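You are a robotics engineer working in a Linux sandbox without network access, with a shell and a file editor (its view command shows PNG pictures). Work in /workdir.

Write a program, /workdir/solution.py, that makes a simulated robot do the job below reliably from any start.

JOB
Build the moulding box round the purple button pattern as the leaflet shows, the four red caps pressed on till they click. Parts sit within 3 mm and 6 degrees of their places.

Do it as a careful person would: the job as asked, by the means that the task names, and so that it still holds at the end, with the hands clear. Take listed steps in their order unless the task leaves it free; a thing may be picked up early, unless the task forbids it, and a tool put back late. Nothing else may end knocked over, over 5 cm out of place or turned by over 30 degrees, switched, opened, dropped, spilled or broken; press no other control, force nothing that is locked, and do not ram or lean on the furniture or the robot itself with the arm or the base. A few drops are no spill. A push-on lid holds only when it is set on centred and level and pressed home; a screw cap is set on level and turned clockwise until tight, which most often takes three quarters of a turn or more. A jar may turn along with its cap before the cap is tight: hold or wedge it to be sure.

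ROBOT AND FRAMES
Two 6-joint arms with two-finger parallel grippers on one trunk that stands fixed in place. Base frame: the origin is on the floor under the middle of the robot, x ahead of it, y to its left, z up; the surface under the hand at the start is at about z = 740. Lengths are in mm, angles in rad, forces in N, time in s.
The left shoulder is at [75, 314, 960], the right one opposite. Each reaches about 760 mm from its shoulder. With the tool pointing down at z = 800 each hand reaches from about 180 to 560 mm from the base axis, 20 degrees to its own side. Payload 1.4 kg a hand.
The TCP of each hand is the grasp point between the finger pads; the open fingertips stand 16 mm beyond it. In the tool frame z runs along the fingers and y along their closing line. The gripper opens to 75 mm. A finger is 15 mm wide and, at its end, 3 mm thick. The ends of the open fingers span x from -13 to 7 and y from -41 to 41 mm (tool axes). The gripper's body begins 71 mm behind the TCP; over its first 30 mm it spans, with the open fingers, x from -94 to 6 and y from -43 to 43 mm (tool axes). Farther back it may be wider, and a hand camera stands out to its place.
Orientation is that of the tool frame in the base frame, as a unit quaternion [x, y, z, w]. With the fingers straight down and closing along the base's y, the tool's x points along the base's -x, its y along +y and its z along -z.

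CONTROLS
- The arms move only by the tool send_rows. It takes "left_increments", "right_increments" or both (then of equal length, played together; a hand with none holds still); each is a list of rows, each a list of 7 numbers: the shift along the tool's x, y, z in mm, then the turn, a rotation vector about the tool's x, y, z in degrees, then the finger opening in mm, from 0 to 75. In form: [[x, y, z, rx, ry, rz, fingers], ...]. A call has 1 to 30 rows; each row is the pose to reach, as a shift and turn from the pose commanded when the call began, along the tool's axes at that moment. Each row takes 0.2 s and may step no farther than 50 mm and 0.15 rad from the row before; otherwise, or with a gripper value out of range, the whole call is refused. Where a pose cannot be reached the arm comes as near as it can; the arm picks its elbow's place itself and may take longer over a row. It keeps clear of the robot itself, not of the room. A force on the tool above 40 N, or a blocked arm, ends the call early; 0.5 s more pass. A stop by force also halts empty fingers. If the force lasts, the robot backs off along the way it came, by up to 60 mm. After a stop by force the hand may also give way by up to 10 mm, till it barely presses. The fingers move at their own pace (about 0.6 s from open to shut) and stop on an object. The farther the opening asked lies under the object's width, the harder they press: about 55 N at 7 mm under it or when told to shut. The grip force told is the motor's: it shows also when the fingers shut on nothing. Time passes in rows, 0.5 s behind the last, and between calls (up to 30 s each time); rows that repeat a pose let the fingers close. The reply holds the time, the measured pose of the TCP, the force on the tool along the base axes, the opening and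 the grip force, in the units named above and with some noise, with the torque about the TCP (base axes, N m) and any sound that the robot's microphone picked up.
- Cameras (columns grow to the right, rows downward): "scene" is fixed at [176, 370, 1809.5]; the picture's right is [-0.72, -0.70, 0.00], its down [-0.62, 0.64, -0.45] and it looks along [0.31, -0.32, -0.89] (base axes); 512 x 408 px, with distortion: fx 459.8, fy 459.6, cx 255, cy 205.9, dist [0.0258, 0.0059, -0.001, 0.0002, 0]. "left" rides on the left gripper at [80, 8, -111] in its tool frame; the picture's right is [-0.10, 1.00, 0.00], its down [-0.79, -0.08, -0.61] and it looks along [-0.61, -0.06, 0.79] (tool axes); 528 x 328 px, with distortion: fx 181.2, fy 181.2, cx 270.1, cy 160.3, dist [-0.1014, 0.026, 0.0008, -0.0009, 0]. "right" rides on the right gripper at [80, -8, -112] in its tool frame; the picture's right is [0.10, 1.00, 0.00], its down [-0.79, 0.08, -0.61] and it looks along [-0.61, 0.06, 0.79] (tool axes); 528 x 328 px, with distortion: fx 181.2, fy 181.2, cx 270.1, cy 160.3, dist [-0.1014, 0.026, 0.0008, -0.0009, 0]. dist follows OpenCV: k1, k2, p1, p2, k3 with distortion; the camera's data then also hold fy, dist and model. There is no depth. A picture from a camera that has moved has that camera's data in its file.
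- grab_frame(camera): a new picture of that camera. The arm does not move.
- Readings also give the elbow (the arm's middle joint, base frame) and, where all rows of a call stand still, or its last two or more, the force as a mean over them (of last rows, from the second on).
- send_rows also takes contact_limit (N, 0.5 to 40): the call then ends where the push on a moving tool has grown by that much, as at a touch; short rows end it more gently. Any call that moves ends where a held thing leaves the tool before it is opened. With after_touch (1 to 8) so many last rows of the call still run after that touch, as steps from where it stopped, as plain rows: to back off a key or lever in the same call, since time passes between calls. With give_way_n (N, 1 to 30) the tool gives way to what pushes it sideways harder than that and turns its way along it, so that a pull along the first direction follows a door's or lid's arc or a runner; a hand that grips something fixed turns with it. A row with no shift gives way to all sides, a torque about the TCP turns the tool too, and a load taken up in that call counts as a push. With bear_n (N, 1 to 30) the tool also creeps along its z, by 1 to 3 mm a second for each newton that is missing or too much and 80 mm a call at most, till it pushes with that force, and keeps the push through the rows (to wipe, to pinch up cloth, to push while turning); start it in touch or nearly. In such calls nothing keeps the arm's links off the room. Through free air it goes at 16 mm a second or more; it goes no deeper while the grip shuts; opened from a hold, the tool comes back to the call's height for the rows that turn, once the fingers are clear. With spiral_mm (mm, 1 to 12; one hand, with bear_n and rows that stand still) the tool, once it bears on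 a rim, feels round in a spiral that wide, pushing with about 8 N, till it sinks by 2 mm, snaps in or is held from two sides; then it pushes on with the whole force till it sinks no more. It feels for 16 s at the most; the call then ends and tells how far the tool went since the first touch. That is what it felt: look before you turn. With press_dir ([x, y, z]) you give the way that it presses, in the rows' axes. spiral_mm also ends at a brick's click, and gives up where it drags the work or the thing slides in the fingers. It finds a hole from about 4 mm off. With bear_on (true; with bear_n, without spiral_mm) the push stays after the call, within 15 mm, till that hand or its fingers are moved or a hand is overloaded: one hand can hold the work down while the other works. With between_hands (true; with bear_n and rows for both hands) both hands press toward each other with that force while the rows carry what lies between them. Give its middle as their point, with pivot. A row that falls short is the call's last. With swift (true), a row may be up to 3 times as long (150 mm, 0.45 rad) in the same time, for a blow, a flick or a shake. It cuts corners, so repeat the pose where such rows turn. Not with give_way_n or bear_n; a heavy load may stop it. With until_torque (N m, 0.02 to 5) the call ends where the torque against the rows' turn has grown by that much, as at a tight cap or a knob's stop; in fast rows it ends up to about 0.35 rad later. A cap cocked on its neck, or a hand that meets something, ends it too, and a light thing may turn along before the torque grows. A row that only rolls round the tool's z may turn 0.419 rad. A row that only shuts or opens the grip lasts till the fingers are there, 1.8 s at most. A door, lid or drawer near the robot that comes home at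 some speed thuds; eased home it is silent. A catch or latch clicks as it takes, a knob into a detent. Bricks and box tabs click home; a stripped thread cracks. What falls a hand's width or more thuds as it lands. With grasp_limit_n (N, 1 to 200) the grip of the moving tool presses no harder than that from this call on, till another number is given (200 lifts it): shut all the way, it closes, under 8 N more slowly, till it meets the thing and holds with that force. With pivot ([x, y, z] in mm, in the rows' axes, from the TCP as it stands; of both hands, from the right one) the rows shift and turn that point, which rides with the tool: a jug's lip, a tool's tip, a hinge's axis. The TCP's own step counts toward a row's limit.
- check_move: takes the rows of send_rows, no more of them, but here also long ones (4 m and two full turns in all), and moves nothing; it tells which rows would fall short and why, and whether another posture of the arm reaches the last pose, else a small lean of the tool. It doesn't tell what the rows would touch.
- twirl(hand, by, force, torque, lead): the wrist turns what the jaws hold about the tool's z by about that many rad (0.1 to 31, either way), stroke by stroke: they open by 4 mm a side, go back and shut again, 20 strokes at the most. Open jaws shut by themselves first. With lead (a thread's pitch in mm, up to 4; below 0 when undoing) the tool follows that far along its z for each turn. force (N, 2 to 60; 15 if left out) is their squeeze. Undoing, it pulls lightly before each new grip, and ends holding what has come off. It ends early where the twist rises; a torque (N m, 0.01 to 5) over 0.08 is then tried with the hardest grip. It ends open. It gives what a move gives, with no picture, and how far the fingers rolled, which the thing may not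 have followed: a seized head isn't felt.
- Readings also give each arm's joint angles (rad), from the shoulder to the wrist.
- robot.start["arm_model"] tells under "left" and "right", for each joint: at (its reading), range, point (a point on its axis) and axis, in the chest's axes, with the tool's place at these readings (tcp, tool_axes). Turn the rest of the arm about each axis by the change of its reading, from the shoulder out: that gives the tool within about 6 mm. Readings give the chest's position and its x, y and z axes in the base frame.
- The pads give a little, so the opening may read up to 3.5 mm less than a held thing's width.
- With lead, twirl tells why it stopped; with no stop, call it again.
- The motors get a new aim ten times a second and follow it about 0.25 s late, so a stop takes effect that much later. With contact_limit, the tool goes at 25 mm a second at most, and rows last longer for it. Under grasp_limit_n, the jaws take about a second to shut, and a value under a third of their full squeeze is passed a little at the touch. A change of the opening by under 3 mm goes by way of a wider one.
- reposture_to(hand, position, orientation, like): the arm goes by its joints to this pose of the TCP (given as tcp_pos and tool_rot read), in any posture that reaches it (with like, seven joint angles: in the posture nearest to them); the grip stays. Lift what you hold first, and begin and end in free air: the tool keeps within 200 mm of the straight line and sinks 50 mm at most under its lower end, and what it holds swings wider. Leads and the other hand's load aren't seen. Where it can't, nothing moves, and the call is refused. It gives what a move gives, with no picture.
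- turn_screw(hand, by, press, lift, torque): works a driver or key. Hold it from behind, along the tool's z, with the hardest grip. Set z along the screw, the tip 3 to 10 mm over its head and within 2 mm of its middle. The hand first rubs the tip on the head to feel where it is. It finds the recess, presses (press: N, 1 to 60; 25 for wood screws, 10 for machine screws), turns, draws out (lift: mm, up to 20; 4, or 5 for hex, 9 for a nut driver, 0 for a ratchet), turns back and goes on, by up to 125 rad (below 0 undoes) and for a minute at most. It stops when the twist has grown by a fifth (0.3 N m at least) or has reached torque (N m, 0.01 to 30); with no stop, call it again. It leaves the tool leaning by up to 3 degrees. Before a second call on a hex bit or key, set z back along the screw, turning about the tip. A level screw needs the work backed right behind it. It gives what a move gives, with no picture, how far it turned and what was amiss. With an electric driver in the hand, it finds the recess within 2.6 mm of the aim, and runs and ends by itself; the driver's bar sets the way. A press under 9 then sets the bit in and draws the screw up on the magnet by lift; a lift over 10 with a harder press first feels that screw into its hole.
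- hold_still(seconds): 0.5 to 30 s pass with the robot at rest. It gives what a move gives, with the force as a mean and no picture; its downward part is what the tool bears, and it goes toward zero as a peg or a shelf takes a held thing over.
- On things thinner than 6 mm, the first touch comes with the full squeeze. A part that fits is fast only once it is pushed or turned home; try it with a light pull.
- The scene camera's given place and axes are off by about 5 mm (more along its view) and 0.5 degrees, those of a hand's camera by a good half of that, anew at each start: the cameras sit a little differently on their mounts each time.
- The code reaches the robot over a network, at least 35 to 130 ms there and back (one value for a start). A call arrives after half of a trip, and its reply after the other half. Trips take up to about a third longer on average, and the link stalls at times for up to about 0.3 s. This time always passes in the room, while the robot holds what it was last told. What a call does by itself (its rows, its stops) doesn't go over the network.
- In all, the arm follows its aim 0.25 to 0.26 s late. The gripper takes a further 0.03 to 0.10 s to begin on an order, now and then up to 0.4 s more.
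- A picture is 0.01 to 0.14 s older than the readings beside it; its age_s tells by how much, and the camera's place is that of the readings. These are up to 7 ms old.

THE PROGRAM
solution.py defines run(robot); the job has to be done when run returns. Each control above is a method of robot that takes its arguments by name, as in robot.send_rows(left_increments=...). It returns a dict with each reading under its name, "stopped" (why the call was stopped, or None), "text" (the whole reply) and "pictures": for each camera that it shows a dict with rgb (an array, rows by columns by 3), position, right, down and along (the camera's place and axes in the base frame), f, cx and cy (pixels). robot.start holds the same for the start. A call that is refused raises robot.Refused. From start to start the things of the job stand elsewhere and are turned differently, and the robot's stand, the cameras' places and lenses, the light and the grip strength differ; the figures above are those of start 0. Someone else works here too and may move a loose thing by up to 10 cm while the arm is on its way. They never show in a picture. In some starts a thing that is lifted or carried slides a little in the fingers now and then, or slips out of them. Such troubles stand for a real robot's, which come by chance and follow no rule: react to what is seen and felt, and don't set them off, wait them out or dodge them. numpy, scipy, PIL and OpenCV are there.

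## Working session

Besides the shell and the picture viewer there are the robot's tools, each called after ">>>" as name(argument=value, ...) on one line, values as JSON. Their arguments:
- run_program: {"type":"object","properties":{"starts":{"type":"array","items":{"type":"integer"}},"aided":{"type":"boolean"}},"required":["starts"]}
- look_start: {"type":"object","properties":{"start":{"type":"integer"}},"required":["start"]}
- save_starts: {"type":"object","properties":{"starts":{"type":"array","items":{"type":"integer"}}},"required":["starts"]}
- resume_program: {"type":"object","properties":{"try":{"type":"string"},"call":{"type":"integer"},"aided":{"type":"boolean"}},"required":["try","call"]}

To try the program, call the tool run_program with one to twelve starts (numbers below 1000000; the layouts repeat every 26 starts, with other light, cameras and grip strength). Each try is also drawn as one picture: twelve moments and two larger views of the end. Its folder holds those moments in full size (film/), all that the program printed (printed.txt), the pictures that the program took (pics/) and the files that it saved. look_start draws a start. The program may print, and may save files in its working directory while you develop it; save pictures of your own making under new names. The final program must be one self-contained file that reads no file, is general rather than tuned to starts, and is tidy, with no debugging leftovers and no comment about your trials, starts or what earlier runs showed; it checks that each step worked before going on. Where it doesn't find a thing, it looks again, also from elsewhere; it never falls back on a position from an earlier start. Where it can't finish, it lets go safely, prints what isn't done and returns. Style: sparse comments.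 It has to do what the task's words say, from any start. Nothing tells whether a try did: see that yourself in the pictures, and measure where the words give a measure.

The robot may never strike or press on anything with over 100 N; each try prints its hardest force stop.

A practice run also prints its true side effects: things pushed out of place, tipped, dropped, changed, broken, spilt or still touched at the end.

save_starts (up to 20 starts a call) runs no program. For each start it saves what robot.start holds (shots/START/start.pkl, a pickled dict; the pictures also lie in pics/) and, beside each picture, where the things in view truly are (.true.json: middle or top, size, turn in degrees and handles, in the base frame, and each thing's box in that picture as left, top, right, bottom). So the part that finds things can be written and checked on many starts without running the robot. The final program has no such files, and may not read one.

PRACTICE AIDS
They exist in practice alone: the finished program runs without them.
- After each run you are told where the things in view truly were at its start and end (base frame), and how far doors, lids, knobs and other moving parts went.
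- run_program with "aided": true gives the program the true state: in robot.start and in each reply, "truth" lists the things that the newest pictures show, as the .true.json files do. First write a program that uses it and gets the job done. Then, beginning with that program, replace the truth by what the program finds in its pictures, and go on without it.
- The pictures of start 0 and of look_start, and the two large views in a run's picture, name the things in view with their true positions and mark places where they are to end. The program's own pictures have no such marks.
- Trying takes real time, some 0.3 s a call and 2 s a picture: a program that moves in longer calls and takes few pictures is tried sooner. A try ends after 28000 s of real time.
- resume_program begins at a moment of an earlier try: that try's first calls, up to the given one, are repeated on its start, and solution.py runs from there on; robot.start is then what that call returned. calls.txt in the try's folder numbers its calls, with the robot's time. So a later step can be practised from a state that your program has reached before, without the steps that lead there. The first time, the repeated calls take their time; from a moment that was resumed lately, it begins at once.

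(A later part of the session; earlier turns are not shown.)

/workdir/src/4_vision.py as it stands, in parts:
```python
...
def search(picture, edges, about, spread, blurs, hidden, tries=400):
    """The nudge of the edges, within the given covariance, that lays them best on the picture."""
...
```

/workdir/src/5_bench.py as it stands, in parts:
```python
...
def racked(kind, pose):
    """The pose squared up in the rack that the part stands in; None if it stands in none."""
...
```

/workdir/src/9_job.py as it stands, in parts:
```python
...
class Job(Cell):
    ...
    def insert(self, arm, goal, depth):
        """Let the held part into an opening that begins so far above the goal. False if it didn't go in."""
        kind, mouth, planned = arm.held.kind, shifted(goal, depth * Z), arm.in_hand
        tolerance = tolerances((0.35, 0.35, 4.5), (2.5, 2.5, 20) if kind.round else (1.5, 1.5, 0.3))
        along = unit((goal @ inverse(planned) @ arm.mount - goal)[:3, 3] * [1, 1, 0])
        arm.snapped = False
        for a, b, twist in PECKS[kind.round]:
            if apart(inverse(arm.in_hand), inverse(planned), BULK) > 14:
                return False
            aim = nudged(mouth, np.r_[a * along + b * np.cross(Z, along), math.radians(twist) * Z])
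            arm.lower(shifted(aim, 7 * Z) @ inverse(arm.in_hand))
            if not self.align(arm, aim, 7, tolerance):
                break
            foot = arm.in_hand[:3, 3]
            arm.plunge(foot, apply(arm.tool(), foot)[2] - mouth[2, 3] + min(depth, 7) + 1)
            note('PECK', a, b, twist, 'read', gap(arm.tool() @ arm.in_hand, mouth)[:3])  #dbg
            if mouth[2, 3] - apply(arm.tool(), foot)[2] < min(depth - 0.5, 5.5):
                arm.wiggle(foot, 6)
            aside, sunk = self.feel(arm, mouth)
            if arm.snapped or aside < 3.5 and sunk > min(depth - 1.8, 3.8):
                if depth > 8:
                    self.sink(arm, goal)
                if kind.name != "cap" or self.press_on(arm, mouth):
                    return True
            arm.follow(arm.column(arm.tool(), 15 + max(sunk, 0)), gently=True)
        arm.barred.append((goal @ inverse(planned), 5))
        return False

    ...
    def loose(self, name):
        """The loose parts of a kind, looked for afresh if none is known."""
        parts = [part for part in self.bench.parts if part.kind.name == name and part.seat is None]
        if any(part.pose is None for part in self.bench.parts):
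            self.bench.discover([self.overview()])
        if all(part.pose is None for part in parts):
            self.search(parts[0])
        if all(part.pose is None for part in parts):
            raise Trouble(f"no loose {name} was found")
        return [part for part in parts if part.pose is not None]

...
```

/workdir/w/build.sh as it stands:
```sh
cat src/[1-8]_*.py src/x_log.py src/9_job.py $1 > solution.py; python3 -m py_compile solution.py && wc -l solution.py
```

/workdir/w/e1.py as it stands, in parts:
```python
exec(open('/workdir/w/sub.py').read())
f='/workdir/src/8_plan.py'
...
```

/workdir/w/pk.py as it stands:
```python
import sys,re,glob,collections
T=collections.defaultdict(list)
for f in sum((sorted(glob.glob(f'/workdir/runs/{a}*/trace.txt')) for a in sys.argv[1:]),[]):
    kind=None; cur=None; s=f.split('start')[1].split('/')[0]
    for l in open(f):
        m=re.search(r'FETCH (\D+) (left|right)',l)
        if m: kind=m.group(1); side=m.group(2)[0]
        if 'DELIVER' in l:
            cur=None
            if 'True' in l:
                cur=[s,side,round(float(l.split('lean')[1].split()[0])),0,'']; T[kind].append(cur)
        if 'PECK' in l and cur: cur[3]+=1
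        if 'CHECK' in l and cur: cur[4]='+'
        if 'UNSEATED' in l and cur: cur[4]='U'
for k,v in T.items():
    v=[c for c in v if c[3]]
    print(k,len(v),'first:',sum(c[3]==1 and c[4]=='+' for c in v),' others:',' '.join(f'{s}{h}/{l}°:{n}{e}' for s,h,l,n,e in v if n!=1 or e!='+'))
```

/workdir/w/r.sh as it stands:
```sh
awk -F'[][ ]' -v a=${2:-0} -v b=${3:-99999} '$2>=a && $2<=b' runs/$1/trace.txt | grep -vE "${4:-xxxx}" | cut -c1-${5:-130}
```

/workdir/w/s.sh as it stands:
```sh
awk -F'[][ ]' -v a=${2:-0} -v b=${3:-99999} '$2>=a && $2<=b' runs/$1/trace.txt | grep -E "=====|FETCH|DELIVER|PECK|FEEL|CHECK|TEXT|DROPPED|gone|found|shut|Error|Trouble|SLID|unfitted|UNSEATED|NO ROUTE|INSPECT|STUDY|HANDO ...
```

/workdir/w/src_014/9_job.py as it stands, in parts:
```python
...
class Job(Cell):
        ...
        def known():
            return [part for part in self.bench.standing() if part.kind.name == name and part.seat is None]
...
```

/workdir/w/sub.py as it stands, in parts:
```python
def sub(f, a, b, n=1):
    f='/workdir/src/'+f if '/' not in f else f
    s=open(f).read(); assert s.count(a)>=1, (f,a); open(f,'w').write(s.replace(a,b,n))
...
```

```bash
cd /workdir; sed -n 268,330p src/5_bench.py; sh w/s.sh 033_start3 240 505
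```

```text
        """Turn the pattern end for end if its relief says so. One that has fallen and shows none lies face down."""
        if part.kind.name != "pattern" or abs(part.pose[2, 2]) < 0.8:
            return
        over = frame(2 * part.kind.middle, turn(X, 180))
        pose = part.pose if part.pose[2, 2] > 0 else part.pose @ over
        part.relief = np.r_[part.relief, relief_evidence(picture, pose)]
        note('relief', part.relief.sum(), len(part.relief), part.relief[-7:])  #dbg
        if part.fell and len(part.relief) > 9 and abs(part.relief.mean()) < 0.035:
            pose = pose @ over
        elif part.relief.sum() < 0:
            pose, part.relief = pose @ frame(R=turn(Z, 180)), -part.relief
        part.pose = pose

    def locate(self, part, picture, doubt=5.0):
        """Measure a part anew, with the earlier pictures unless it has shifted since. False if it isn't there."""
        before, sighting, options = part.pose, self.sighting(part, picture), []
        for earlier, searches in [(part.sightings[-2:], ())] + [([], (WIDE, NARROW)[doubt < 3:])] * 3:
            part.pose = before
            share = self.measure_resting(part, earlier + [sighting], doubt, searches).shares[-1]
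            options.append((share + 0.15 * (not searches), len(options), part.pose, earlier + [sighting]))
            note('locate', part.kind.name, len(earlier), share, deg(gap(part.pose, before)), part.middle, angle(part.pose[:3, 2], Z))  #dbg
            if max(options)[0] > 0.85:
                break
        if max(options)[0] > 0.68:
            part.pose, part.sightings = max(options)[2:]
            self.read_relief(part, picture)
            return True
        part.pose = before
        pro, con = self.shows(picture, part)
        note('  colour', pro, con)  #dbg
        return bool(part.sightings) and con < max(0.15, pro / 2)

    def gone(self, part, pictures):
        pro, con = np.mean([self.shows(picture, part) for picture in pictures], axis=0)
        return con > 0.4 and con > 2 * pro

    def review(self, picture):
        """Check the loose parts against a new picture, and look in it for those that have been moved."""
        for part in self.standing():
            if part.seat is None and self.gone(part, [picture]):
                note('gone', part.kind.name, part.middle)  #dbg
                part.put(None)
        self.discover([picture])

    def reconsider(self, part, pictures):
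        """Take a part's pose afresh from close pictures of the place where it was."""
        place, level = part.middle, apply(part.pose, part.kind.points)[:, 2].min()
        poses = self.guesses(part, pictures[0], pictures[0].pixels(place), level, pictures)
        if not self.gone(part, pictures):
            poses.append(part.pose)
        if poses:
            self.identify(part, poses, pictures)
        else:
            part.put(None)
        self.discover(pictures)
[243 409s] shut 0.50 5.20 6.00
[246 411s] DELIVER False [ 30. 245.   0.] tilt 0.00 lean 54.11 depth 11.80
[283 452s] PECK 0 0 0 read [-1.23 -0.21 -3.24]
[286 455s] FEEL [-0.31 -4.11 -5.09 -0.41  0.2   0.29] read [-0.49 -3.47 -4.66]
[320 493s] PECK 0 0.80 0 read [-1.54 -6.35 -3.43]
[323 497s] FEEL [-0.72 -9.2  -7.28 -2.29  0.99  0.3 ] read [-0.83 -8.69 -6.66]
[331 508s] DELIVER False [ 30. 290.   0.] tilt 0.00 lean 54.63 depth 11.80
[355 533s] PECK 0 0 0 read [ 2.01 -4.5   4.4 ]
[358 537s] FEEL [-0.27 -4.63 -5.48 -1.76  0.26  0.17] read [-0.12 -4.48 -5.07]
[396 581s] DELIVER False [ 30. 200.   0.] tilt 0.00 lean 54.56 depth 11.80
[421 612s] DELIVER False [ 30. 335.   0.] tilt 0.00 lean 54.59 depth 11.80
[445 641s] PECK 0 0 0 read [ 2.54 -3.21  4.17]
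[448 645s] FEEL [-0.6  -3.06 -3.28 -1.67  0.89  0.74] read [-0.48 -3.23 -3.01]
[466 664s] DELIVER False [ 30. 245.   0.] tilt 0.00 lean 54.64 depth 11.80
[476 677s] PECK 0 0 0 read [-1.01 -1.34 -5.05]
[479 681s] FEEL [-0.55 -5.46 -6.93 -1.16  0.79  0.12] read [-0.48 -4.96 -6.34]
[491 693s] PECK 0 0.80 0 read [-1.13 -0.5  -4.5 ]
[494 697s] FEEL [-0.31 -4.47 -6.94 -0.94  0.14  0.2 ] read [-0.54 -3.92 -6.23]
```

```bash
cd /workdir; cat > w/e19.py <<'EOF'
exec(open('w/sub.py').read())
sub('9_job', """        arm.snapped = False
        for a, b, twist""", """        arm.snapped, play = False, 3.5 if racked(kind, goal) is None else 12
        for a, b, twist""")
sub('9_job', "aside < 3.5 and sunk", "aside < play and sunk")
sub('9_job', '''        """The loose parts of a kind, looked for afresh if none is known."""''', '''        """The loose parts of a kind, looked for afresh if none is known or a fallen one is missing."""''')
sub('9_job', """        if all(part.pose is None for part in parts):
            self.search(parts[0])
""", """        missing = [part for part in parts if part.pose is None]
        if missing == parts or any(part.fell for part in missing):
            self.search(missing[0])
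""")
EOF
cat w/sub.py; python3 w/e19.py; diff w/src_031/9_job.py src/9_job.py | head -150
```

```text
def sub(f, a, b, n=1):
    f='/workdir/src/'+f if '/' not in f else f
    s=open(f).read(); assert s.count(a)>=1, (f,a); open(f,'w').write(s.replace(a,b,n))
def between(f, a, b, new):
    f='/workdir/src/'+f if '/' not in f else f
    s=open(f).read(); i=s.index(a); j=s.index(b,i) if b else len(s); open(f,'w').write(s[:i]+new+s[j:])
29,32c29,30
<     pads = np.array([(x, s * (width / 2 - 1), z) for s in (-1, 1) for z in range(-21, 16, 3) for x in range(-15, 6, 2)
<                      if x > 0.93 * z - 20.5])
<     reached = kind.shape.clearance(apply(inverse(in_hand), pads), 9).reshape(2, -1).min(1)
<     return reached.max() < 1 and kind.shape.clearance(apply(inverse(in_hand), hand_points(round(width + 6))[0]), 9).min() > -1
---
>     hand = apply(inverse(in_hand), hand_points(round(width + 6))[0])
>     return kind.padded(inverse(in_hand), width, 1) > 0 and kind.shape.clearance(hand, 9).min() > -1
85c83
<         (grasp, width, _, slant), expected = (column[index] for column in kind.grasps), part.pose
---
>         (grasp, width, _, slant), expected = (column[index] for column in route.grasps), part.pose
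125c123
<         arm.held, arm.held_width = part, width
---
>         arm.held, arm.held_width, part.relief = part, width, part.relief if part.upright else ()
135,136c133,134
<     def hand_over(self, giver, tool, index):
<         """Hold the part out for the other arm to take with one of its grasps. The arm that then holds it."""
---
>     def hand_over(self, giver, tool, grasp, width):
>         """Hold the part out for the other arm to take with this grasp. The arm that then holds it."""
138d135
<         grasp, width = kind.grasps.poses[index], kind.grasps.widths[index]
257c254
<             if cost > Route.DEAR and kind.name in RACKS and attempt < 4:
---
>             if cost > Route.DEAR and not kind.round and attempt < 4:
327c324
<                 part, place, arm.held = Part(arm.held.kind), apply(arm.tool(), PINCH), None
---
>                 part, place, arm.held = Part(arm.held.kind, fell=True), apply(arm.tool(), PINCH), None
331a329,351
>                 if part.pose is not None:
>                     self.study(part)
> 
>     def dislodge(self, part):
>         """Look anew at a part that no grasp gets at; if that hasn't helped, push it with the shut fingers first."""
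>         shove = best_shove(self.arms, part, self.bench.ground(part)) if part.sure and part.leniency else None
>         part.leniency = 1.5 if shove else min(part.leniency + 1.5 * part.sure, 4)
>         if shove:
>             arm, tools, pose = shove
>             note('SHOVE', arm.side, part.middle, '->', apply(pose, part.kind.middle), tools[0][:3, 3], tools[-1][:3, 3], 'lean', angle(tools[0][:3, 2], -Z))  #dbg
>             if self.move(arm, shifted(tools[0], 25 * Z), 0):
>                 self.look(arm)
>                 arm.settle(shifted(tools[0], 25 * Z), PINCH, tolerances((2, 2, 6), 4), tries=3)
>                 arm.lower(tools[0])
>                 self.look(arm, touching=True)
>                 arm.settle(tools[0], PINCH, tolerances((2.5, 2.5, 1), 4), tries=4)
>                 arm.slide(tools[-1])
>                 arm.slide(shifted(tools[-2], 8 * Z))
>                 arm.follow(arm.column(arm.tool(), 30))
>                 part.put(None)
>                 self.search(part, apply(pose, part.kind.middle))
>         if part.pose is not None:
>             self.study(part)
339c359
<         for _ in range(18):
---
>         for attempt in range(24):
340a361
>             parts = [part for part in parts if part.fell and over_base(part.middle, 50)] or parts
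345,346c366
<                     for part in parts:
<                         self.study(part)
---
>                     self.dislodge(parts[attempt % len(parts)])Traceback (most recent call last):
  File "/workdir/w/e19.py", line 2, in <module>
    sub('9_job', """        arm.snapped = False
    ~~~^^^^^^^^^^^^^^^^^^^^^^^^^^^^^^^^^^^^^^^^
            for a, b, twist""", """        arm.snapped, play = False, 3.5 if racked(kind, goal) is None else 12
            ^^^^^^^^^^^^^^^^^^^^^^^^^^^^^^^^^^^^^^^^^^^^^^^^^^^^^^^^^^^^^^^^^^^^^^^^^^^^^^^^^^^^^^^^^^^^^^^^^^^
            for a, b, twist""")
            ^^^^^^^^^^^^^^^^^^^
  File "<string>", line 3, in sub
FileNotFoundError: [Errno 2] No such file or directory: '/workdir/src/9_job'
```

```bash
cd /workdir; sed -i "s/'9_job'/'9_job.py'/" w/e19.py; python3 w/e19.py; grep -n "play\|missing" src/9_job.py; cat w/p1.py
```

```text
213:        arm.snapped, play = False, 3.5 if racked(kind, goal) is None else 12
227:            if arm.snapped or aside < play and sunk > min(depth - 1.8, 3.8):
310:        """The loose parts of a kind, looked for afresh if none is known or a fallen one is missing."""
314:        missing = [part for part in parts if part.pose is None]
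315:        if missing == parts or any(part.fell for part in missing):
316:            self.search(missing[0])
419:    missing = [name for name, seat in STEPS if not job.filled(seat)]
420:    print("Not done: " + ", ".join(missing) if missing else "The moulding box is built.")
exec(open('/workdir/w/dev.py').read())
class R: pass
def seats():
    q=turn(Z,90)
    return ([('pattern',frame((0,0,POCKET),turn(Z,-90)))]+[('cone',frame((x,y,PLATE))) for x,y in PEGS]
      +[('notched wall',frame((x,0,PLATE),q)) for x in (52,-52)]+[('short wall',frame((0,y,PLATE))) for y in (-68,68)]
      +[('cap',frame((x,y,POST))) for x,y in POSTS]+[('bridge',frame((0,0,PLATE+NOTCH-4.6))),('pin',frame((0,0,POCKET+16)))])
def setup(i):
    r=R(); r.start=pickle.load(open(f'/workdir/shots/{i}/start.pkl','rb'))
    b,ps=true_parts(i); arms=[Arm(r,s) for s in SIDES]
    for a in arms: a.calibration.stand=frame(-b)
    bench=Bench(); bench.parts=ps
    for p in ps:
        if p.tilt>50: p.pose=settled(p.kind,p.pose,bench.ground(p))
    return b,bench,arms
def desc(arm,T):
    q=arm.rough_joints(T); return f"{arm.side[0]} lean {angle(T[:3,2],-Z):.0f} bend {q[2]-.24:.2f} j4 {q[4]-1.57:.2f} j5 {q[5]:.2f}"
if __name__=='__main__':
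  for i in map(int,sys.argv[1:]):
    b,bench,arms=setup(i); print('== layout',i,b); t=time.process_time()
    for name,seat in seats():
        c=[p for p in bench.parts if p.kind.name==name and p.seat is None]
        if not c: continue
        line=f'{name:12s} '; worst=0
        for hop in range(5):
            r=next_route(arms,bench,c,seat)
            if r is None: p=c[0]; line+=f'NO ROUTE at {p.middle} take {[takings(a,p,p.kind.grasps,bench.ground(p))[1].min() for a in arms]} seat {Route(arms,p,bench.ground(p),seat).direct.min(1)}'; worst=99; break
            cost,arm,T,g=r.first_grasp(); p=r.part; worst=max(worst,cost)
            G,W=r.grasps[:2]; P=T@inverse(G[g]); H=squeezed(p.kind,inverse(nudged(T,RNG.normal(size=6)*[.7,.7,.7,.017,.017,.017]))@p.pose,G[g]); out=r.release(arm,inverse(H),W[g]); out=out[1:] if np.isfinite(out[0]) else None
            line+=f'[{cost:.1f}] {p.kind.name} w{W[g]:.0f} {desc(arm,T)} rock {angle(P[:3,2],p.pose[:3,2]):.0f} tw {0 if p.kind.round else angle(P[:3,0],p.pose[:3,0]):.0f} -> '
            if out is None: line+='NO RELEASE'; worst=99; break
            P=out[0]@H; line+=desc(arm,out[0])
            if out[1]: line+=f' up {P[2,3]-seat[2,3]:.0f} tilt {angle(P[:3,2],Z):.0f}'; break
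            line+=f' PARK {P[:3,3]} {heading(P[:3,0]):.0f} tilt {angle(P[:3,2],Z):.0f}\n             '; p.pose=settled(p.kind,P,bench.ground(p))
        p.pose=p.seat=seat
        if worst>6 or hop or len(sys.argv)<4 or 'wall' in name: print(line,flush=True)
    print('cpu',round(time.process_time()-t))
```

```bash
cd /workdir; export OMP_NUM_THREADS=1; nproc; sh w/build.sh; (for l in "1 6 18" "0 3 4" "8 10 11" "12 15 20"; do python3 w/p1.py $l > "w/o_$(echo $l | tr ' ' _).txt" 2>&1 & done; wait); cat w/o_*.txt | cut -c1-170 | grep -E "==|NO|cpu|Error|PARK" ; rm w/o_*.txt
```

```text
1
2565 solution.py
== layout 0 [515.  30. 749.]
pattern      [11.0] pattern w54 l lean 30 bend 2.31 j4 0.03 j5 0.04 rock 0 tw 0 -> l lean 30 bend 0.68 j4 0.04 j5 0.06 PARK [ -65. -175.    0.] 135 tilt 0
cpu 25
== layout 3 [515. -70. 749.]
cpu 21
== layout 4 [565. -20. 749.]
cone         [3.5] notched wall w46 l lean 36 bend 0.85 j4 0.04 j5 0.05 rock 0 tw 0 -> l lean 36 bend 0.78 j4 0.09 j5 0.12 PARK [ 90. 200.   0.] -90 tilt 0
cpu 20
== layout 12 [565.  80. 749.]
cpu 22
== layout 15 [465.  30. 749.]
cpu 23
== layout 20 [515. -20. 749.]
cpu 20
== layout 1 [615.  80. 749.]
cpu 22
== layout 6 [615.  80. 749.]
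cpu 23
== layout 18 [615. -70. 749.]
pattern      [21.4] pattern w54 r lean 36 bend 0.65 j4 0.35 j5 0.53 rock 0 tw 0 -> r lean 38 bend 0.48 j4 -0.65 j5 -1.76 PARK [ -50. -235.    0.] 90 tilt 0
cone         [11.4] cone w16 l lean 0 bend 1.08 j4 0.00 j5 1.44 rock 0 tw 0 -> l lean 1 bend 0.93 j4 0.01 j5 0.74 PARK [-170.  140.    0.] -77 tilt 0
cpu 26
== layout 8 [565. 130. 749.]
cpu 21
== layout 10 [515. 130. 749.]
cpu 21
== layout 11 [465. -20. 749.]
cpu 22
```

>>> run_program(starts=[156,157,158,159,160,162,164,166,167,174], aided=true)

```text
start 156: the program ran to its end; ended at 717 s after 535 calls; force stops 0; side effects: none; picture: runs/034_start156/film.png
truly, at the start (base frame, mm): purple button pattern middle [369.0, 282.0, 758.0], turned 179.0 degrees; green locating cone middle [517.0, 275.0, 759.0], turned -149.0 degrees; notched mould wall middle [545.0, 275.0, 773.0], turned -90.0 degrees; short mould wall middle [425.0, 275.0, 773.0], turned -90.0 degrees; green locating cone middle [322.0, 135.0, 759.0], turned -106.0 degrees; notched mould wall middle [605.0, 275.0, 773.0], turned -90.0 degrees; short mould wall middle [485.0, 275.0, 773.0], turned -90.0 degrees; grey sprue bridge middle [370.0, -242.0, 759.0], turned -23.0 degrees; yellow sprue pin middle [521.0, -179.0, 784.0], turned -17.0 degrees; red post cap middle [569.0, -320.0, 756.0], turned -137.0 degrees; red post cap middle [323.0, 30.0, 756.0], turned -59.0 degrees; red post cap middle [605.0, -122.0, 756.0], turned -31.0 degrees; red post cap middle [351.0, -27.0, 756.0], turned -139.0 degrees; slotted mould base middle [515.0, 30.0, 786.0], turned -90.0 degrees; mould work board middle [580.0, 30.0, 757.0], turned -90.0 degrees
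truly, at the end (base frame, mm): purple button pattern middle [515.0, 31.0, 773.0], turned -90.0 degrees; green locating cone middle [515.0, -23.0, 779.0], turned 153.0 degrees; notched mould wall middle [567.0, 30.0, 793.0], turned -90.0 degrees; short mould wall middle [515.0, -37.0, 793.0], turned 0.0 degrees; green locating cone middle [515.0, 85.0, 779.0], turned 122.0 degrees; notched mould wall middle [463.0, 30.0, 793.0], turned -90.0 degrees; short mould wall middle [515.0, 99.0, 793.0], turned -180.0 degrees; grey sprue bridge middle [514.0, 30.0, 815.0], turned -90.0 degrees; yellow sprue pin middle [514.0, 30.0, 816.0], turned 15.0 degrees; red post cap middle [463.0, -37.0, 824.0], turned -99.0 degrees; red post cap middle [567.0, 99.0, 824.0], turned -107.0 degrees; red post cap middle [567.0, -37.0, 824.0], turned -21.0 degrees; red post cap middle [463.0, 99.0, 824.0], turned -79.0 degrees
The moulding box is built.
cpu 60 calls 535

start 157: the program ran to its end; ended at 757 s after 562 calls; force stops 0; side effects: none; picture: runs/034_start157/film.png
truly, at the start (base frame, mm): purple button pattern middle [439.0, 219.0, 758.0], turned -3.0 degrees; green locating cone middle [487.0, -52.0, 759.0], turned -178.0 degrees; notched mould wall middle [645.0, 325.0, 773.0], turned -90.0 degrees; short mould wall middle [525.0, 325.0, 773.0], turned -90.0 degrees; green locating cone middle [460.0, -266.0, 759.0], turned 65.0 degrees; notched mould wall middle [705.0, 325.0, 773.0], turned -90.0 degrees; short mould wall middle [585.0, 325.0, 773.0], turned -90.0 degrees; grey sprue bridge middle [660.0, -293.0, 756.0], turned -115.0 degrees; yellow sprue pin middle [473.0, 115.0, 784.0], turned -47.0 degrees; red post cap middle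 [423.0, -137.0, 756.0], turned -174.0 degrees; red post cap middle [554.0, -78.0, 756.0], turned 75.0 degrees; red post cap middle [614.0, -186.0, 756.0], turned -90.0 degrees; red post cap middle [511.0, -279.0, 756.0], turned 93.0 degrees
truly, at the end (base frame, mm): purple button pattern middle [615.0, 81.0, 773.0], turned -90.0 degrees; notched mould wall middle [667.0, 80.0, 793.0], turned -90.0 degrees; short mould wall middle [615.0, 13.0, 793.0], turned -180.0 degrees; green locating cone middle [616.0, 27.0, 779.0], turned 28.0 degrees; notched mould wall middle [563.0, 80.0, 793.0], turned -90.0 degrees; short mould wall middle [616.0, 148.0, 793.0], turned -180.0 degrees; grey sprue bridge middle [615.0, 80.0, 816.0], turned -90.0 degrees; yellow sprue pin middle [615.0, 80.0, 816.0], turned -128.0 degrees; red post cap middle [667.0, 149.0, 824.0], turned -90.0 degrees; red post cap middle [668.0, 13.0, 824.0], turned 80.0 degrees; red post cap middle [563.0, 148.0, 824.0], turned -21.0 degrees; red post cap middle [564.0, 12.0, 824.0], turned 18.0 degrees
The moulding box is built.
cpu 60 calls 562

start 158: the program ran to its end; ended at 868 s after 611 calls; force stops 0; side effects: none; picture: runs/034_start158/film.png
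truly, at the start (base frame, mm): purple button pattern middle [334.0, -63.0, 758.0], turned 109.0 degrees; green locating cone middle [338.0, 158.0, 759.0], turned -73.0 degrees; notched mould wall middle [545.0, 275.0, 773.0], turned -90.0 degrees; short mould wall middle [425.0, 275.0, 773.0], turned -90.0 degrees; green locating cone middle [355.0, -166.0, 759.0], turned -38.0 degrees; notched mould wall middle [605.0, 275.0, 773.0], turned -90.0 degrees; short mould wall middle [485.0, 275.0, 773.0], turned -90.0 degrees; grey sprue bridge middle [574.0, -288.0, 757.0], turned 178.0 degrees; yellow sprue pin middle [392.0, -320.0, 784.0], turned 158.0 degrees; red post cap middle [486.0, -216.0, 756.0], turned -106.0 degrees; red post cap middle [330.0, -331.0, 756.0], turned 177.0 degrees; red post cap middle [380.0, -243.0, 756.0], turned -60.0 degrees; red post cap middle [465.0, -395.0, 747.0], turned 9.0 degrees; slotted mould base middle [515.0, 30.0, 786.0], turned -90.0 degrees; mould work board middle [580.0, 30.0, 757.0], turned -90.0 degrees; mould leaflet middle [744.0, 30.0, 882.0], turned -90.0 degrees
truly, at the end (base frame, mm): purple button pattern middle [515.0, 31.0, 773.0], turned -90.0 degrees; short mould wall middle [515.0, -37.0, 793.0], turned 0.0 degrees; notched mould wall middle [463.0, 30.0, 793.0], turned -90.0 degrees; short mould wall middle [515.0, 98.0, 793.0], turned 180.0 degrees; grey sprue bridge middle [516.0, 30.0, 816.0], turned -90.0 degrees; yellow sprue pin middle [516.0, 31.0, 816.0], turned 135.0 degrees; red post cap middle [567.0, -37.0, 824.0], turned 0.0 degrees; red post cap middle [463.0, 98.0, 824.0], turned -41.0 degrees; red post cap middle [567.0, 99.0, 824.0], turned 31.0 degrees; red post cap middle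 [463.0, -38.0, 824.0], turned 141.0 degrees
The moulding box is built.
cpu 64 calls 611

start 159: the program ran to its end; ended at 771 s after 576 calls; force stops 0; side effects: none; picture: runs/034_start159/film.png
truly, at the start (base frame, mm): purple button pattern middle [328.0, -49.0, 758.0], turned -3.0 degrees; green locating cone middle [381.0, 55.0, 759.0], turned 152.0 degrees; notched mould wall middle [545.0, 175.0, 773.0], turned -90.0 degrees; short mould wall middle [425.0, 175.0, 773.0], turned -90.0 degrees; green locating cone middle [606.0, -194.0, 759.0], turned 150.0 degrees; notched mould wall middle [605.0, 175.0, 773.0], turned -90.0 degrees; short mould wall middle [485.0, 175.0, 773.0], turned -90.0 degrees; grey sprue bridge middle [383.0, -427.0, 759.0], turned -114.0 degrees; yellow sprue pin middle [556.0, -327.0, 784.0], turned 97.0 degrees; red post cap middle [472.0, -216.0, 756.0], turned 95.0 degrees; red post cap middle [387.0, -206.0, 756.0], turned -86.0 degrees; red post cap middle [486.0, -285.0, 756.0], turned 104.0 degrees; red post cap middle [621.0, -320.0, 756.0], turned 98.0 degrees
truly, at the end (base frame, mm): purple button pattern middle [515.0, -70.0, 773.0], turned -90.0 degrees; notched mould wall middle [567.0, -70.0, 793.0], turned -90.0 degrees; short mould wall middle [515.0, -138.0, 793.0], turned -180.0 degrees; green locating cone middle [515.0, -123.0, 779.0], turned 168.0 degrees; notched mould wall middle [464.0, -70.0, 793.0], turned -90.0 degrees; short mould wall middle [515.0, -2.0, 793.0], turned 0.0 degrees; grey sprue bridge middle [515.0, -70.0, 816.0], turned -90.0 degrees; yellow sprue pin middle [515.0, -70.0, 815.0], turned 117.0 degrees; red post cap middle [567.0, -138.0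, 824.0], turned 52.0 degrees; red post cap middle [567.0, -2.0, 824.0], turned 8.0 degrees; red post cap middle [463.0, -2.0, 824.0], turned 124.0 degrees; red post cap middle [463.0, -138.0, 824.0], turned -153.0 degrees
The moulding box is built.
cpu 62 calls 576

start 160: the program ran to its end; ended at 830 s after 585 calls; force stops 0; side effects: none; picture: runs/034_start160/film.png
truly, at the start (base frame, mm): purple button pattern middle [415.0, -20.0, 758.0], turned -90.0 degrees; green locating cone middle [691.0, 267.0, 759.0], turned -113.0 degrees; notched mould wall middle [595.0, 225.0, 773.0], turned -90.0 degrees; short mould wall middle [475.0, 225.0, 773.0], turned -90.0 degrees; green locating cone middle [423.0, -285.0, 759.0], turned -65.0 degrees; notched mould wall middle [655.0, 225.0, 773.0], turned -90.0 degrees; short mould wall middle [535.0, 225.0, 773.0], turned -90.0 degrees; grey sprue bridge middle [570.0, -308.0, 759.0], turned 111.0 degrees; yellow sprue pin middle [349.0, -53.0, 775.0], turned 152.0 degrees; red post cap middle [706.0, -289.0, 756.0], turned 170.0 degrees; red post cap middle [677.0, -369.0, 756.0], turned -56.0 degrees; red post cap middle [404.0, -198.0, 756.0], turned 138.0 degrees; red post cap middle [427.0, -143.0, 756.0], turned 140.0 degrees
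truly, at the end (base frame, mm): purple button pattern middle [565.0, -19.0, 773.0], turned -90.0 degrees; green locating cone middle [565.0, -73.0, 779.0], turned -145.0 degrees; notched mould wall middle [617.0, -20.0, 793.0], turned -90.0 degrees; short mould wall middle [565.0, -87.0, 793.0], turned 0.0 degrees; green locating cone middle [565.0, 34.0, 779.0], turned -99.0 degrees; notched mould wall middle [513.0, -20.0, 793.0], turned -90.0 degrees; short mould wall middle [565.0, 49.0, 793.0], turned 0.0 degrees; grey sprue bridge middle [565.0, -19.0, 815.0], turned 90.0 degrees; yellow sprue pin middle [565.0, -19.0, 816.0], turned -129.0 degrees; red post cap middle [513.0, -87.0, 824.0], turned -179.0 degrees; red post cap middle [513.0, 49.0, 824.0], turned -62.0 degrees; red post cap middle [617.0, 49.0, 824.0], turned -177.0 degrees; red post cap middle [617.0, -87.0, 824.0], turned 36.0 degrees
The moulding box is built.
cpu 65 calls 585

start 162: the program ran to its end; ended at 833 s after 589 calls; force stops 0; side effects: none; picture: runs/034_start162/film.png
truly, at the start (base frame, mm): purple button pattern middle [463.0, 287.0, 758.0], turned -3.0 degrees; green locating cone middle [439.0, 108.0, 759.0], turned 90.0 degrees; notched mould wall middle [645.0, 325.0, 773.0], turned -90.0 degrees; short mould wall middle [525.0, 325.0, 773.0], turned -90.0 degrees; green locating cone middle [542.0, -201.0, 759.0], turned 94.0 degrees; notched mould wall middle [705.0, 325.0, 773.0], turned -90.0 degrees; short mould wall middle [585.0, 325.0, 773.0], turned -90.0 degrees; grey sprue bridge middle [546.0, -287.0, 755.0], turned 152.0 degrees; yellow sprue pin middle [624.0, -224.0, 784.0], turned 173.0 degrees; red post cap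 middle [406.0, 54.0, 753.0], turned 88.0 degrees; red post cap middle [435.0, -275.0, 756.0], turned -115.0 degrees; red post cap middle [656.0, -297.0, 753.0], turned -151.0 degrees; red post cap middle [483.0, 107.0, 756.0], turned -143.0 degrees
truly, at the end (base frame, mm): purple button pattern middle [615.0, 80.0, 773.0], turned -90.0 degrees; green locating cone middle [615.0, 134.0, 779.0], turned -11.0 degrees; notched mould wall middle [667.0, 81.0, 793.0], turned -90.0 degrees; short mould wall middle [615.0, 12.0, 793.0], turned 0.0 degrees; green locating cone middle [615.0, 26.0, 779.0], turned -177.0 degrees; notched mould wall middle [563.0, 80.0, 793.0], turned -90.0 degrees; short mould wall middle [615.0, 148.0, 793.0], turned -180.0 degrees; grey sprue bridge middle [615.0, 81.0, 816.0], turned 90.0 degrees; yellow sprue pin middle [616.0, 81.0, 816.0], turned -107.0 degrees; red post cap middle [667.0, 12.0, 824.0], turned -178.0 degrees; red post cap middle [563.0, 148.0, 824.0], turned 4.0 degrees; red post cap middle [563.0, 12.0, 824.0], turned -49.0 degrees; red post cap middle [667.0, 148.0, 824.0], turned 144.0 degrees
The moulding box is built.
cpu 64 calls 589

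start 164: the program ran to its end; ended at 841 s after 597 calls; force stops 0; side effects: none; picture: runs/034_start164/film.png
truly, at the start (base frame, mm): purple button pattern middle [413.0, 187.0, 758.0], turned -105.0 degrees; green locating cone middle [406.0, 280.0, 759.0], turned -119.0 degrees; notched mould wall middle [595.0, 375.0, 773.0], turned -90.0 degrees; short mould wall middle [475.0, 375.0, 773.0], turned -90.0 degrees; green locating cone middle [520.0, -231.0, 759.0], turned -63.0 degrees; notched mould wall middle [655.0, 375.0, 773.0], turned -90.0 degrees; short mould wall middle [535.0, 375.0, 773.0], turned -90.0 degrees; grey sprue bridge middle [611.0, -205.0, 756.0], turned 165.0 degrees; yellow sprue pin middle [483.0, -153.0, 784.0], turned 63.0 degrees; red post cap middle [440.0, -34.0, 756.0], turned -153.0 degrees; red post cap middle [452.0, -100.0, 756.0], turned 94.0 degrees; red post cap middle [526.0, -102.0, 756.0], turned 149.0 degrees; red post cap middle [649.0, -16.0, 756.0], turned -99.0 degrees; slotted mould base middle [565.0, 130.0, 786.0], turned -90.0 degrees; mould work board middle [630.0, 130.0, 757.0], turned -90.0 degrees
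truly, at the end (base frame, mm): purple button pattern middle [565.0, 130.0, 773.0], turned -90.0 degrees; green locating cone middle [565.0, 183.0, 779.0], turned 56.0 degrees; notched mould wall middle [617.0, 130.0, 793.0], turned -90.0 degrees; short mould wall middle [564.0, 198.0, 793.0], turned 180.0 degrees; green locating cone middle [566.0, 77.0, 779.0], turned -72.0 degrees; notched mould wall middle [513.0, 129.0, 793.0], turned -90.0 degrees; short mould wall middle [566.0, 62.0, 793.0], turned -180.0 degrees; grey sprue bridge middle [564.0, 129.0, 815.0], turned 90.0 degrees; yellow sprue pin middle [565.0, 128.0, 816.0], turned 62.0 degrees; red post cap middle [617.0, 198.0, 824.0], turned -67.0 degrees; red post cap middle [617.0, 62.0, 824.0], turned 159.0 degrees; red post cap middle [513.0, 198.0, 824.0], turned 113.0 degrees; red post cap middle [513.0, 62.0, 824.0], turned -116.0 degrees
The moulding box is built.
cpu 65 calls 597

start 166: the program ran to its end; ended at 963 s after 712 calls; force stops 0; side effects: none; picture: runs/034_start166/film.png
truly, at the start (base frame, mm): purple button pattern middle [336.0, 285.0, 758.0], turned -177.0 degrees; green locating cone middle [399.0, 84.0, 759.0], turned -99.0 degrees; notched mould wall middle [545.0, 375.0, 773.0], turned -90.0 degrees; short mould wall middle [425.0, 375.0, 773.0], turned -90.0 degrees; green locating cone middle [324.0, 207.0, 759.0], turned -88.0 degrees; notched mould wall middle [605.0, 375.0, 773.0], turned -90.0 degrees; short mould wall middle [485.0, 375.0, 773.0], turned -90.0 degrees; grey sprue bridge middle [629.0, -212.0, 759.0], turned 106.0 degrees; yellow sprue pin middle [362.0, -45.0, 784.0], turned -145.0 degrees; red post cap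 middle [306.0, 162.0, 752.0], turned -151.0 degrees; red post cap middle [308.0, 69.0, 753.0], turned -85.0 degrees; red post cap middle [498.0, -6.0, 756.0], turned -13.0 degrees; red post cap middle [466.0, -104.0, 756.0], turned -156.0 degrees; slotted mould base middle [515.0, 130.0, 786.0], turned -90.0 degrees
truly, at the end (base frame, mm): purple button pattern middle [515.0, 130.0, 773.0], turned -90.0 degrees; green locating cone middle [515.0, 76.0, 779.0], turned -178.0 degrees; notched mould wall middle [567.0, 130.0, 793.0], turned 90.0 degrees; short mould wall middle [515.0, 62.0, 793.0], turned 180.0 degrees; green locating cone middle [515.0, 183.0, 779.0], turned -17.0 degrees; notched mould wall middle [463.0, 130.0, 793.0], turned 90.0 degrees; short mould wall middle [515.0, 198.0, 793.0], turned 0.0 degrees; grey sprue bridge middle [514.0, 130.0, 815.0], turned -90.0 degrees; yellow sprue pin middle [513.0, 130.0, 815.0], turned 50.0 degrees; red post cap middle [463.0, 198.0, 824.0], turned -30.0 degrees; red post cap middle [567.0, 198.0, 824.0], turned 63.0 degrees; red post cap middle [463.0, 62.0, 824.0], turned -2.0 degrees; red post cap middle [567.0, 62.0, 824.0], turned -98.0 degrees
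The moulding box is built.
cpu 76 calls 712

start 167: the program ran to its end; ended at 682 s after 488 calls; force stops 0; side effects: none; picture: runs/034_start167/film.png
truly, at the start (base frame, mm): purple button pattern middle [315.0, -20.0, 758.0], turned -90.0 degrees; green locating cone middle [253.0, -147.0, 750.0], turned -173.0 degrees; notched mould wall middle [495.0, 225.0, 773.0], turned -90.0 degrees; short mould wall middle [375.0, 225.0, 773.0], turned -90.0 degrees; green locating cone middle [456.0, -215.0, 759.0], turned -134.0 degrees; notched mould wall middle [555.0, 225.0, 773.0], turned -90.0 degrees; short mould wall middle [435.0, 225.0, 773.0], turned -90.0 degrees; grey sprue bridge middle [498.0, -339.0, 757.0], turned 6.0 degrees; yellow sprue pin middle [344.0, -384.0, 784.0], turned -14.0 degrees; red post cap middle [563.0, -188.0, 756.0], turned -64.0 degrees; red post cap middle [390.0, -369.0, 756.0], turned -171.0 degrees; red post cap middle [298.0, -158.0, 756.0], turned -75.0 degrees; red post cap middle [569.0, -329.0, 756.0], turned 80.0 degrees; slotted mould base middle [465.0, -20.0, 786.0], turned -90.0 degrees; mould work board middle [530.0, -20.0, 757.0], turned -90.0 degrees; mould leaflet middle [694.0, -20.0, 882.0], turned -90.0 degrees
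truly, at the end (base frame, mm): purple button pattern middle [465.0, -20.0, 773.0], turned -90.0 degrees; green locating cone middle [465.0, -74.0, 779.0], turned 49.0 degrees; notched mould wall middle [517.0, -20.0, 793.0], turned -90.0 degrees; short mould wall middle [465.0, -88.0, 793.0], turned 0.0 degrees; green locating cone middle [465.0, 34.0, 779.0], turned -11.0 degrees; notched mould wall middle [413.0, -20.0, 793.0], turned 90.0 degrees; short mould wall middle [464.0, 48.0, 793.0], turned -180.0 degrees; grey sprue bridge middle [464.0, -20.0, 815.0], turned 90.0 degrees; yellow sprue pin middle [464.0, -20.0, 815.0], turned 39.0 degrees; red post cap middle [413.0, -88.0, 824.0], turned 9.0 degrees; red post cap middle [413.0, 48.0, 824.0], turned 168.0 degrees; red post cap middle [517.0, 48.0, 824.0], turned -49.0 degrees; red post cap middle [517.0, -88.0, 824.0], turned 107.0 degrees
The moulding box is built.
cpu 57 calls 488

start 174: the program ran to its end; ended at 957 s after 695 calls; force stops 0; side effects: none; picture: runs/034_start174/film.png
truly, at the start (base frame, mm): purple button pattern middle [452.0, 155.0, 758.0], turned 18.0 degrees; green locating cone middle [512.0, 245.0, 759.0], turned -9.0 degrees; notched mould wall middle [645.0, 175.0, 773.0], turned -90.0 degrees; short mould wall middle [525.0, 175.0, 773.0], turned -90.0 degrees; green locating cone middle [504.0, -63.0, 759.0], turned -115.0 degrees; notched mould wall middle [705.0, 175.0, 773.0], turned -90.0 degrees; short mould wall middle [585.0, 175.0, 773.0], turned -90.0 degrees; grey sprue bridge middle [703.0, -460.0, 755.0], turned 21.0 degrees; yellow sprue pin middle [492.0, -310.0, 784.0], turned 57.0 degrees; red post cap middle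 [551.0, -378.0, 756.0], turned 6.0 degrees; red post cap middle [537.0, -212.0, 756.0], turned -167.0 degrees; red post cap middle [702.0, -318.0, 756.0], turned -40.0 degrees; red post cap middle [409.0, -245.0, 753.0], turned 8.0 degrees
truly, at the end (base frame, mm): notched mould wall middle [667.0, -70.0, 793.0], turned -90.0 degrees; short mould wall middle [615.0, -138.0, 793.0], turned -180.0 degrees; notched mould wall middle [563.0, -70.0, 793.0], turned -90.0 degrees; short mould wall middle [615.0, -2.0, 793.0], turned 0.0 degrees; grey sprue bridge middle [615.0, -70.0, 816.0], turned 90.0 degrees; yellow sprue pin middle [616.0, -70.0, 816.0], turned 40.0 degrees; red post cap middle [667.0, -2.0, 824.0], turned -42.0 degrees; red post cap middle [667.0, -138.0, 824.0], turned 114.0 degrees; red post cap middle [563.0, -1.0, 824.0], turned -35.0 degrees; red post cap middle [563.0, -137.0, 824.0], turned -109.0 degrees
The moulding box is built.
cpu 74 calls 695
```

```bash
cd /workdir; cp -r src w/src_034; for d in runs/034_*; do echo "== $d"; grep -E "DROPPED|UNSEATED|SLID|NO ROUTE|gone|HANDOVER|SHOVE|unfitted|TEXT" $d/trace.txt | grep -v "snap" | cut -c1-150 | head -14; done; python3 w/pk.py 034
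```

```text
== runs/034_start156
== runs/034_start157
[429 570s] TEXT stopped in row 5 (right hand): the arm was blocked; the commanded pose is now the measured one
[431 573s] TEXT stopped in row 6 (right hand): the arm was blocked; the commanded pose is now the measured one
== runs/034_start158
[70 128s] gone cap [-197.12 -383.98    5.39]
[70 128s] gone pin [-103.93 -295.42   11.82]
[292 412s] gone pin [-102.49 -293.32   11.82]
[367 509s] gone cap [-199.37 -383.93    5.28]
[367 509s] gone pin [-101.37 -290.77   11.82]
[413 570s] gone pin [-103.01 -418.81    4.01]
[450 618s] gone cap [-199.   -383.3     5.28]
[450 618s] gone pin [-102.73 -291.69   11.84]
== runs/034_start159
== runs/034_start160
[490 684s] gone bridge [   5.66 -287.99   11.99]
== runs/034_start162
[402 566s] gone cap [  41.6  -377.      3.49]
[442 635s]   unfitted 1.00 28
[450 642s]   unfitted 1.00 27
== runs/034_start164
[106 154s] SLID [ 0.89 -0.15 -4.64  4.23  0.17  0.99]
[162 249s] gone short wall [-89.89 245.1   23.92]
[162 249s] gone short wall [-29.94 245.23  23.96]
== runs/034_start166
[236 344s] SLID [-0.57 -2.31  1.2  -4.59  3.91  0.16]
[530 721s] SLID [-2.14 -0.11  2.44 -0.13  1.61  0.99]
== runs/034_start167
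== runs/034_start174
pattern 10 first: 9  others: 164l/8°:3+
cone 20 first: 19  others: 164r/53°:2+
notched wall 20 first: 19  others: 158l/31°:2+
short wall 20 first: 19  others: 159r/36°:4+
cap 40 first: 39  others: 157l/48°:3+
bridge 11 first: 9  others: 162r/48°:3+ 166r/49°:7
pin 10 first: 10  others: 
```

```bash
cd /workdir; sh w/r.sh 034_start157 405 450 "kick|identify|^.*look" 150; echo; sh w/s.sh 034_start158 0 620 | grep -E "gone|found|=====|STUDY|FETCH"; sh w/s.sh 034_start164 140 300 | grep -E "gone|found|=====|STUDY|FETCH"
```

```text
[405 542s] settle [ 1.11  0.31 -0.35 -0.4  -0.42 -0.15]
[406 542s] locate cap 2 0.98 [ 0.05  0.01 -0.05  0.02 -0.05  0.  ] [  -1.01 -265.84    6.99] 0.07
[409 544s] shut 0.58 26.70 28
[410 544s] gauge 0.97 0.93 40 [ 0.19 -0.26  0.21 -0.05 -0.08 -0.  ]
[412 547s] gauge 0.97 0.74 39 [ 0.06 -0.2   0.29 -0.07 -0.   -0.01]
[412 547s]   wide 0.97 0.77 39 [ 0.08 -0.21  0.41 -0.48 -0.74 -0.01]
[412 547s] DELIVER True [-52.    68.    69.21] tilt 5.00 lean 52.30 depth 6.80
[415 554s] gauge 0.97 0.67 39 [ 0.1  -0.    0.3  -0.03 -0.07 -0.01]
[415 554s]   wide 0.97 0.69 39 [ 0.06 -0.04  0.43  0.51 -0.68 -0.01]
[417 556s] gauge 0.97 0.69 39 [ 0.12 -0.01  0.3  -0.04 -0.06 -0.01]
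[417 556s]   wide 0.97 0.69 39 [ 0.1  -0.02  0.4   0.41 -0.59 -0.02]
[417 556s] ALIGN [ 1.11  1.5  -3.91  0.55 -0.77  0.15]
[417 556s] settle [ 1.11  1.5  -3.91  0.54 -0.77  0.15]
[418 558s] settle [-0.02  0.77 -4.17  0.23 -0.4   0.21]
[419 559s] settle [ 0.42  0.43 -1.46  0.02 -0.32  0.03]
[420 560s] settle [-0.34 -0.12 -2.43 -0.11 -0.11  0.06]
[421 560s] gauge 0.97 0.67 39 [ 0.15  0.03  0.31 -0.01 -0.03 -0.01]
[421 560s]   wide 1.00 0.81 39 [ 0.68  0.5   0.27  0.28 -0.37 -0.01]
[421 560s]   refutes 0 0.00 0 0.00
[421 560s] ALIGN [-0.1  -0.54 -2.16 -0.14 -0.16 -0.01]
[421 560s] settle [-0.1  -0.54 -2.16 -0.14 -0.16 -0.01]
[422 561s] settle [ 0.47 -0.02 -1.78  0.01 -0.29 -0.03]
[423 562s] settle [ 0.27  0.04 -1.82  0.03 -0.26  0.03]
[424 562s] gauge 0.97 0.69 39 [ 0.15  0.04  0.29 -0.02 -0.05 -0.01]
[424 562s]   wide 1.00 0.78 40 [ 0.75  0.58  0.32  0.68 -0.85 -0.01]
[424 562s] ALIGN [ 0.03  0.02 -1.72  0.04 -0.18  0.  ]
[425 564s] PECK 0 0 0 read [-0.99 -0.89 -4.81]
[428 567s] gauge 0.91 0.89 35 [ 0.11 -0.04  0.45 -0.01  0.   -0.01]
[428 567s] FEEL [-0.3  -0.24 -5.89 -0.2   0.34  0.15] read [ 0.02 -0.08 -5.9 ]
[429 570s] TEXT stopped in row 5 (right hand): the arm was blocked; the commanded pose is now the measured one
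[430 571s] press 8 [ 0.82 -0.86  1.68 -1.72 -0.43  0.91] [0.9, 0.3, 0.7]
[431 573s] TEXT stopped in row 6 (right hand): the arm was blocked; the commanded pose is now the measured one
[432 574s] press 12 [ 0.49 -2.14  6.   -5.97  0.36 -0.28] [0.6, 1.0, 1.3]
[433 576s] TEXT heard: snap | stopped in row 7 (right hand): the arm was blocked; the commanded pose is now the measured one
[434 577s] press 16 [ -0.02  -4.77  19.52 -20.73  -0.17  -0.13] [-0.6, -1.4, -0.6]
[439 582s] CHECK cap 0.99 0.99 90 [0.24 0.34 0.36] [-0.12 -0.2   0.34  0.08  0.35  0.14] [2.1  1.98 1.99]
[439 582s] ===== cap
[439 582s] FETCH cap right 0.40 [-103.79 -358.44    6.97] lean 41.95 opening 46 rise 23.93
[443 592s] locate cap 2 1.00 [-0.2   0.17  0.14 -0.05 -0.   -0.  ] [-103.99 -358.27    7.12] 0.11
[443 592s] settle [-2.41 -1.58  0.09 -0.03  0.65 -0.29]
[444 594s] settle [-0.99 -0.71 -1.31 -0.05  0.18 -0.14]
[445 594s] locate cap 2 0.98 [-0.01 -0.04  0.04 -0.07  0.04 -0.  ] [-104.   -358.3     7.16] 0.17
[448 597s] shut 0.68 26.80 28
[449 597s] gauge 0.94 0.92 50 [-0.06 -0.1   0.32 -0.13  0.06 -0.01]

[37 60s] found pattern [-181.05  -92.23    8.01] 0.00
[37 60s] found cone [-159.86 -195.72   10.01] 0.00
[37 60s] found cap [-134.65 -273.45    7.01] 0.00
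[37 60s] found cap [ -28.56 -246.09    7.01] 0.00
[37 60s] found bridge [  57.32 -321.15    9.87] 2.20
[37 60s] found cone [-177.18  128.54   10.01] 0.00
[37 60s] found cap [-184.5  -360.8     7.01] 0.00
[37 60s] ===== pattern
[38 60s] found cap [-197.12 -383.98    5.39] 90.00
[38 60s] found pin [-103.93 -295.42   11.82] 82.86
[38 60s] FETCH pattern right 0.00 [-180.91  -92.85    8.04] lean 0.05 opening 72 rise 22.35
[63 109s] FETCH pattern left 0.30 [ -95.63 -175.47    7.89] lean 30.01 opening 72 rise 22.41
[70 128s] gone cap [-197.12 -383.98    5.39]
[70 128s] gone pin [-103.93 -295.42   11.82]
[112 174s] ===== cone
[113 174s] found cap [-199.37 -383.93    5.28] 90.01
[113 174s] found pin [-102.49 -293.32   11.82] 82.99
[113 174s] FETCH cone left 0.30 [-176.94  128.09   10.  ] lean 5.98 opening 34 rise 27.79
[144 218s] ===== cone
[144 218s] FETCH cone right 0.30 [-159.77 -195.83    9.95] lean 18.00 opening 34 rise 28.75
[183 274s] ===== notched wall
[183 274s] FETCH notched wall left 1.55 [ 29.92 245.16  23.27] lean 29.26 opening 64.50 rise 20
[247 351s] ===== notched wall
[247 351s] FETCH notched wall left 0.00 [ 89.67 245.08  22.86] lean 15.15 opening 24.00 rise 42.24
[289 404s] ===== short wall
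[289 404s] FETCH short wall left 0.60 [-90.11 244.94  23.92] lean 36.00 opening 24.00 rise 27.04
[292 412s] gone pin [-102.49 -293.32   11.82]
[330 457s] ===== short wall
[331 457s] found pin [-101.37 -290.77   11.82] 82.99
[331 457s] FETCH short wall left 0.00 [-30.1  245.09  23.89] lean 17.98 opening 24.00 rise 33.28
[364 499s] ===== cap
[364 499s] FETCH cap left 0.40 [-134.85 -272.73    6.94] lean 42.02 opening 46 rise 23.91
[367 509s] gone cap [-199.37 -383.93    5.28]
[367 509s] gone pin [-101.37 -290.77   11.82]
[367 509s] found pin [-103.01 -418.81    4.01] 88.41
[405 551s] ===== cap
[406 551s] found cap [-199.   -383.3     5.28] 90.09
[406 551s] FETCH cap right 0.40 [ -29.03 -245.91    6.95] lean 29.99 opening 46 rise 23.71
[413 570s] gone pin [-103.01 -418.81    4.01]
[445 606s] ===== cap
[446 606s] found pin [-102.73 -291.69   11.84] 82.85
[446 606s] FETCH cap right 0.40 [-184.42 -360.34    7.  ] lean 23.99 opening 46 rise 23.49
[450 618s] gone cap [-199.   -383.3     5.28]
[450 618s] gone pin [-102.73 -291.69   11.84]
[450 618s] found cap [ -49.83 -425.72   -1.49] 0.00
[450 618s] found pin [-109.21 -381.34   11.01] 180.00
[482 658s] ===== cap
[482 658s] STUDY cap [ -50.06 -424.74   -1.49]
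[488 674s] FETCH cap right 0.00 [ -50.25 -424.78   -1.49] lean 0.02 opening 46 rise 23.21
[519 718s] ===== bridge
[519 718s] FETCH bridge right 0.40 [  59.39 -318.58    9.65] lean 33.48 opening 48 rise 30.93
[554 768s] ===== pin
[554 768s] STUDY pin [-123.28 -349.7    52.05]
[560 780s] FETCH pin right 0.00 [-123.14 -349.99   51.99] lean 29.82 opening 44 rise 27.84
[154 229s] ===== cone
[154 229s] FETCH cone right 1.00 [ -44.85 -360.75   10.04] lean 53.98 opening 34 rise 34.95
[162 249s] gone short wall [-89.89 245.1   23.92]
[162 249s] gone short wall [-29.94 245.23  23.96]
[214 307s] ===== notched wall
[215 307s] FETCH notched wall left 1.55 [ 29.97 245.39  23.55] lean 35.40 opening 64.50 rise 20
[222 326s] found short wall [-10.22 241.38   8.36] 103.64
[257 365s] ===== notched wall
[258 365s] FETCH notched wall left 1.55 [ 89.49 245.03  22.9 ] lean 36.59 opening 64.50 rise 20
[294 406s] ===== short wall
[295 406s] STUDY short wall [-29.56 244.91  23.57]
```

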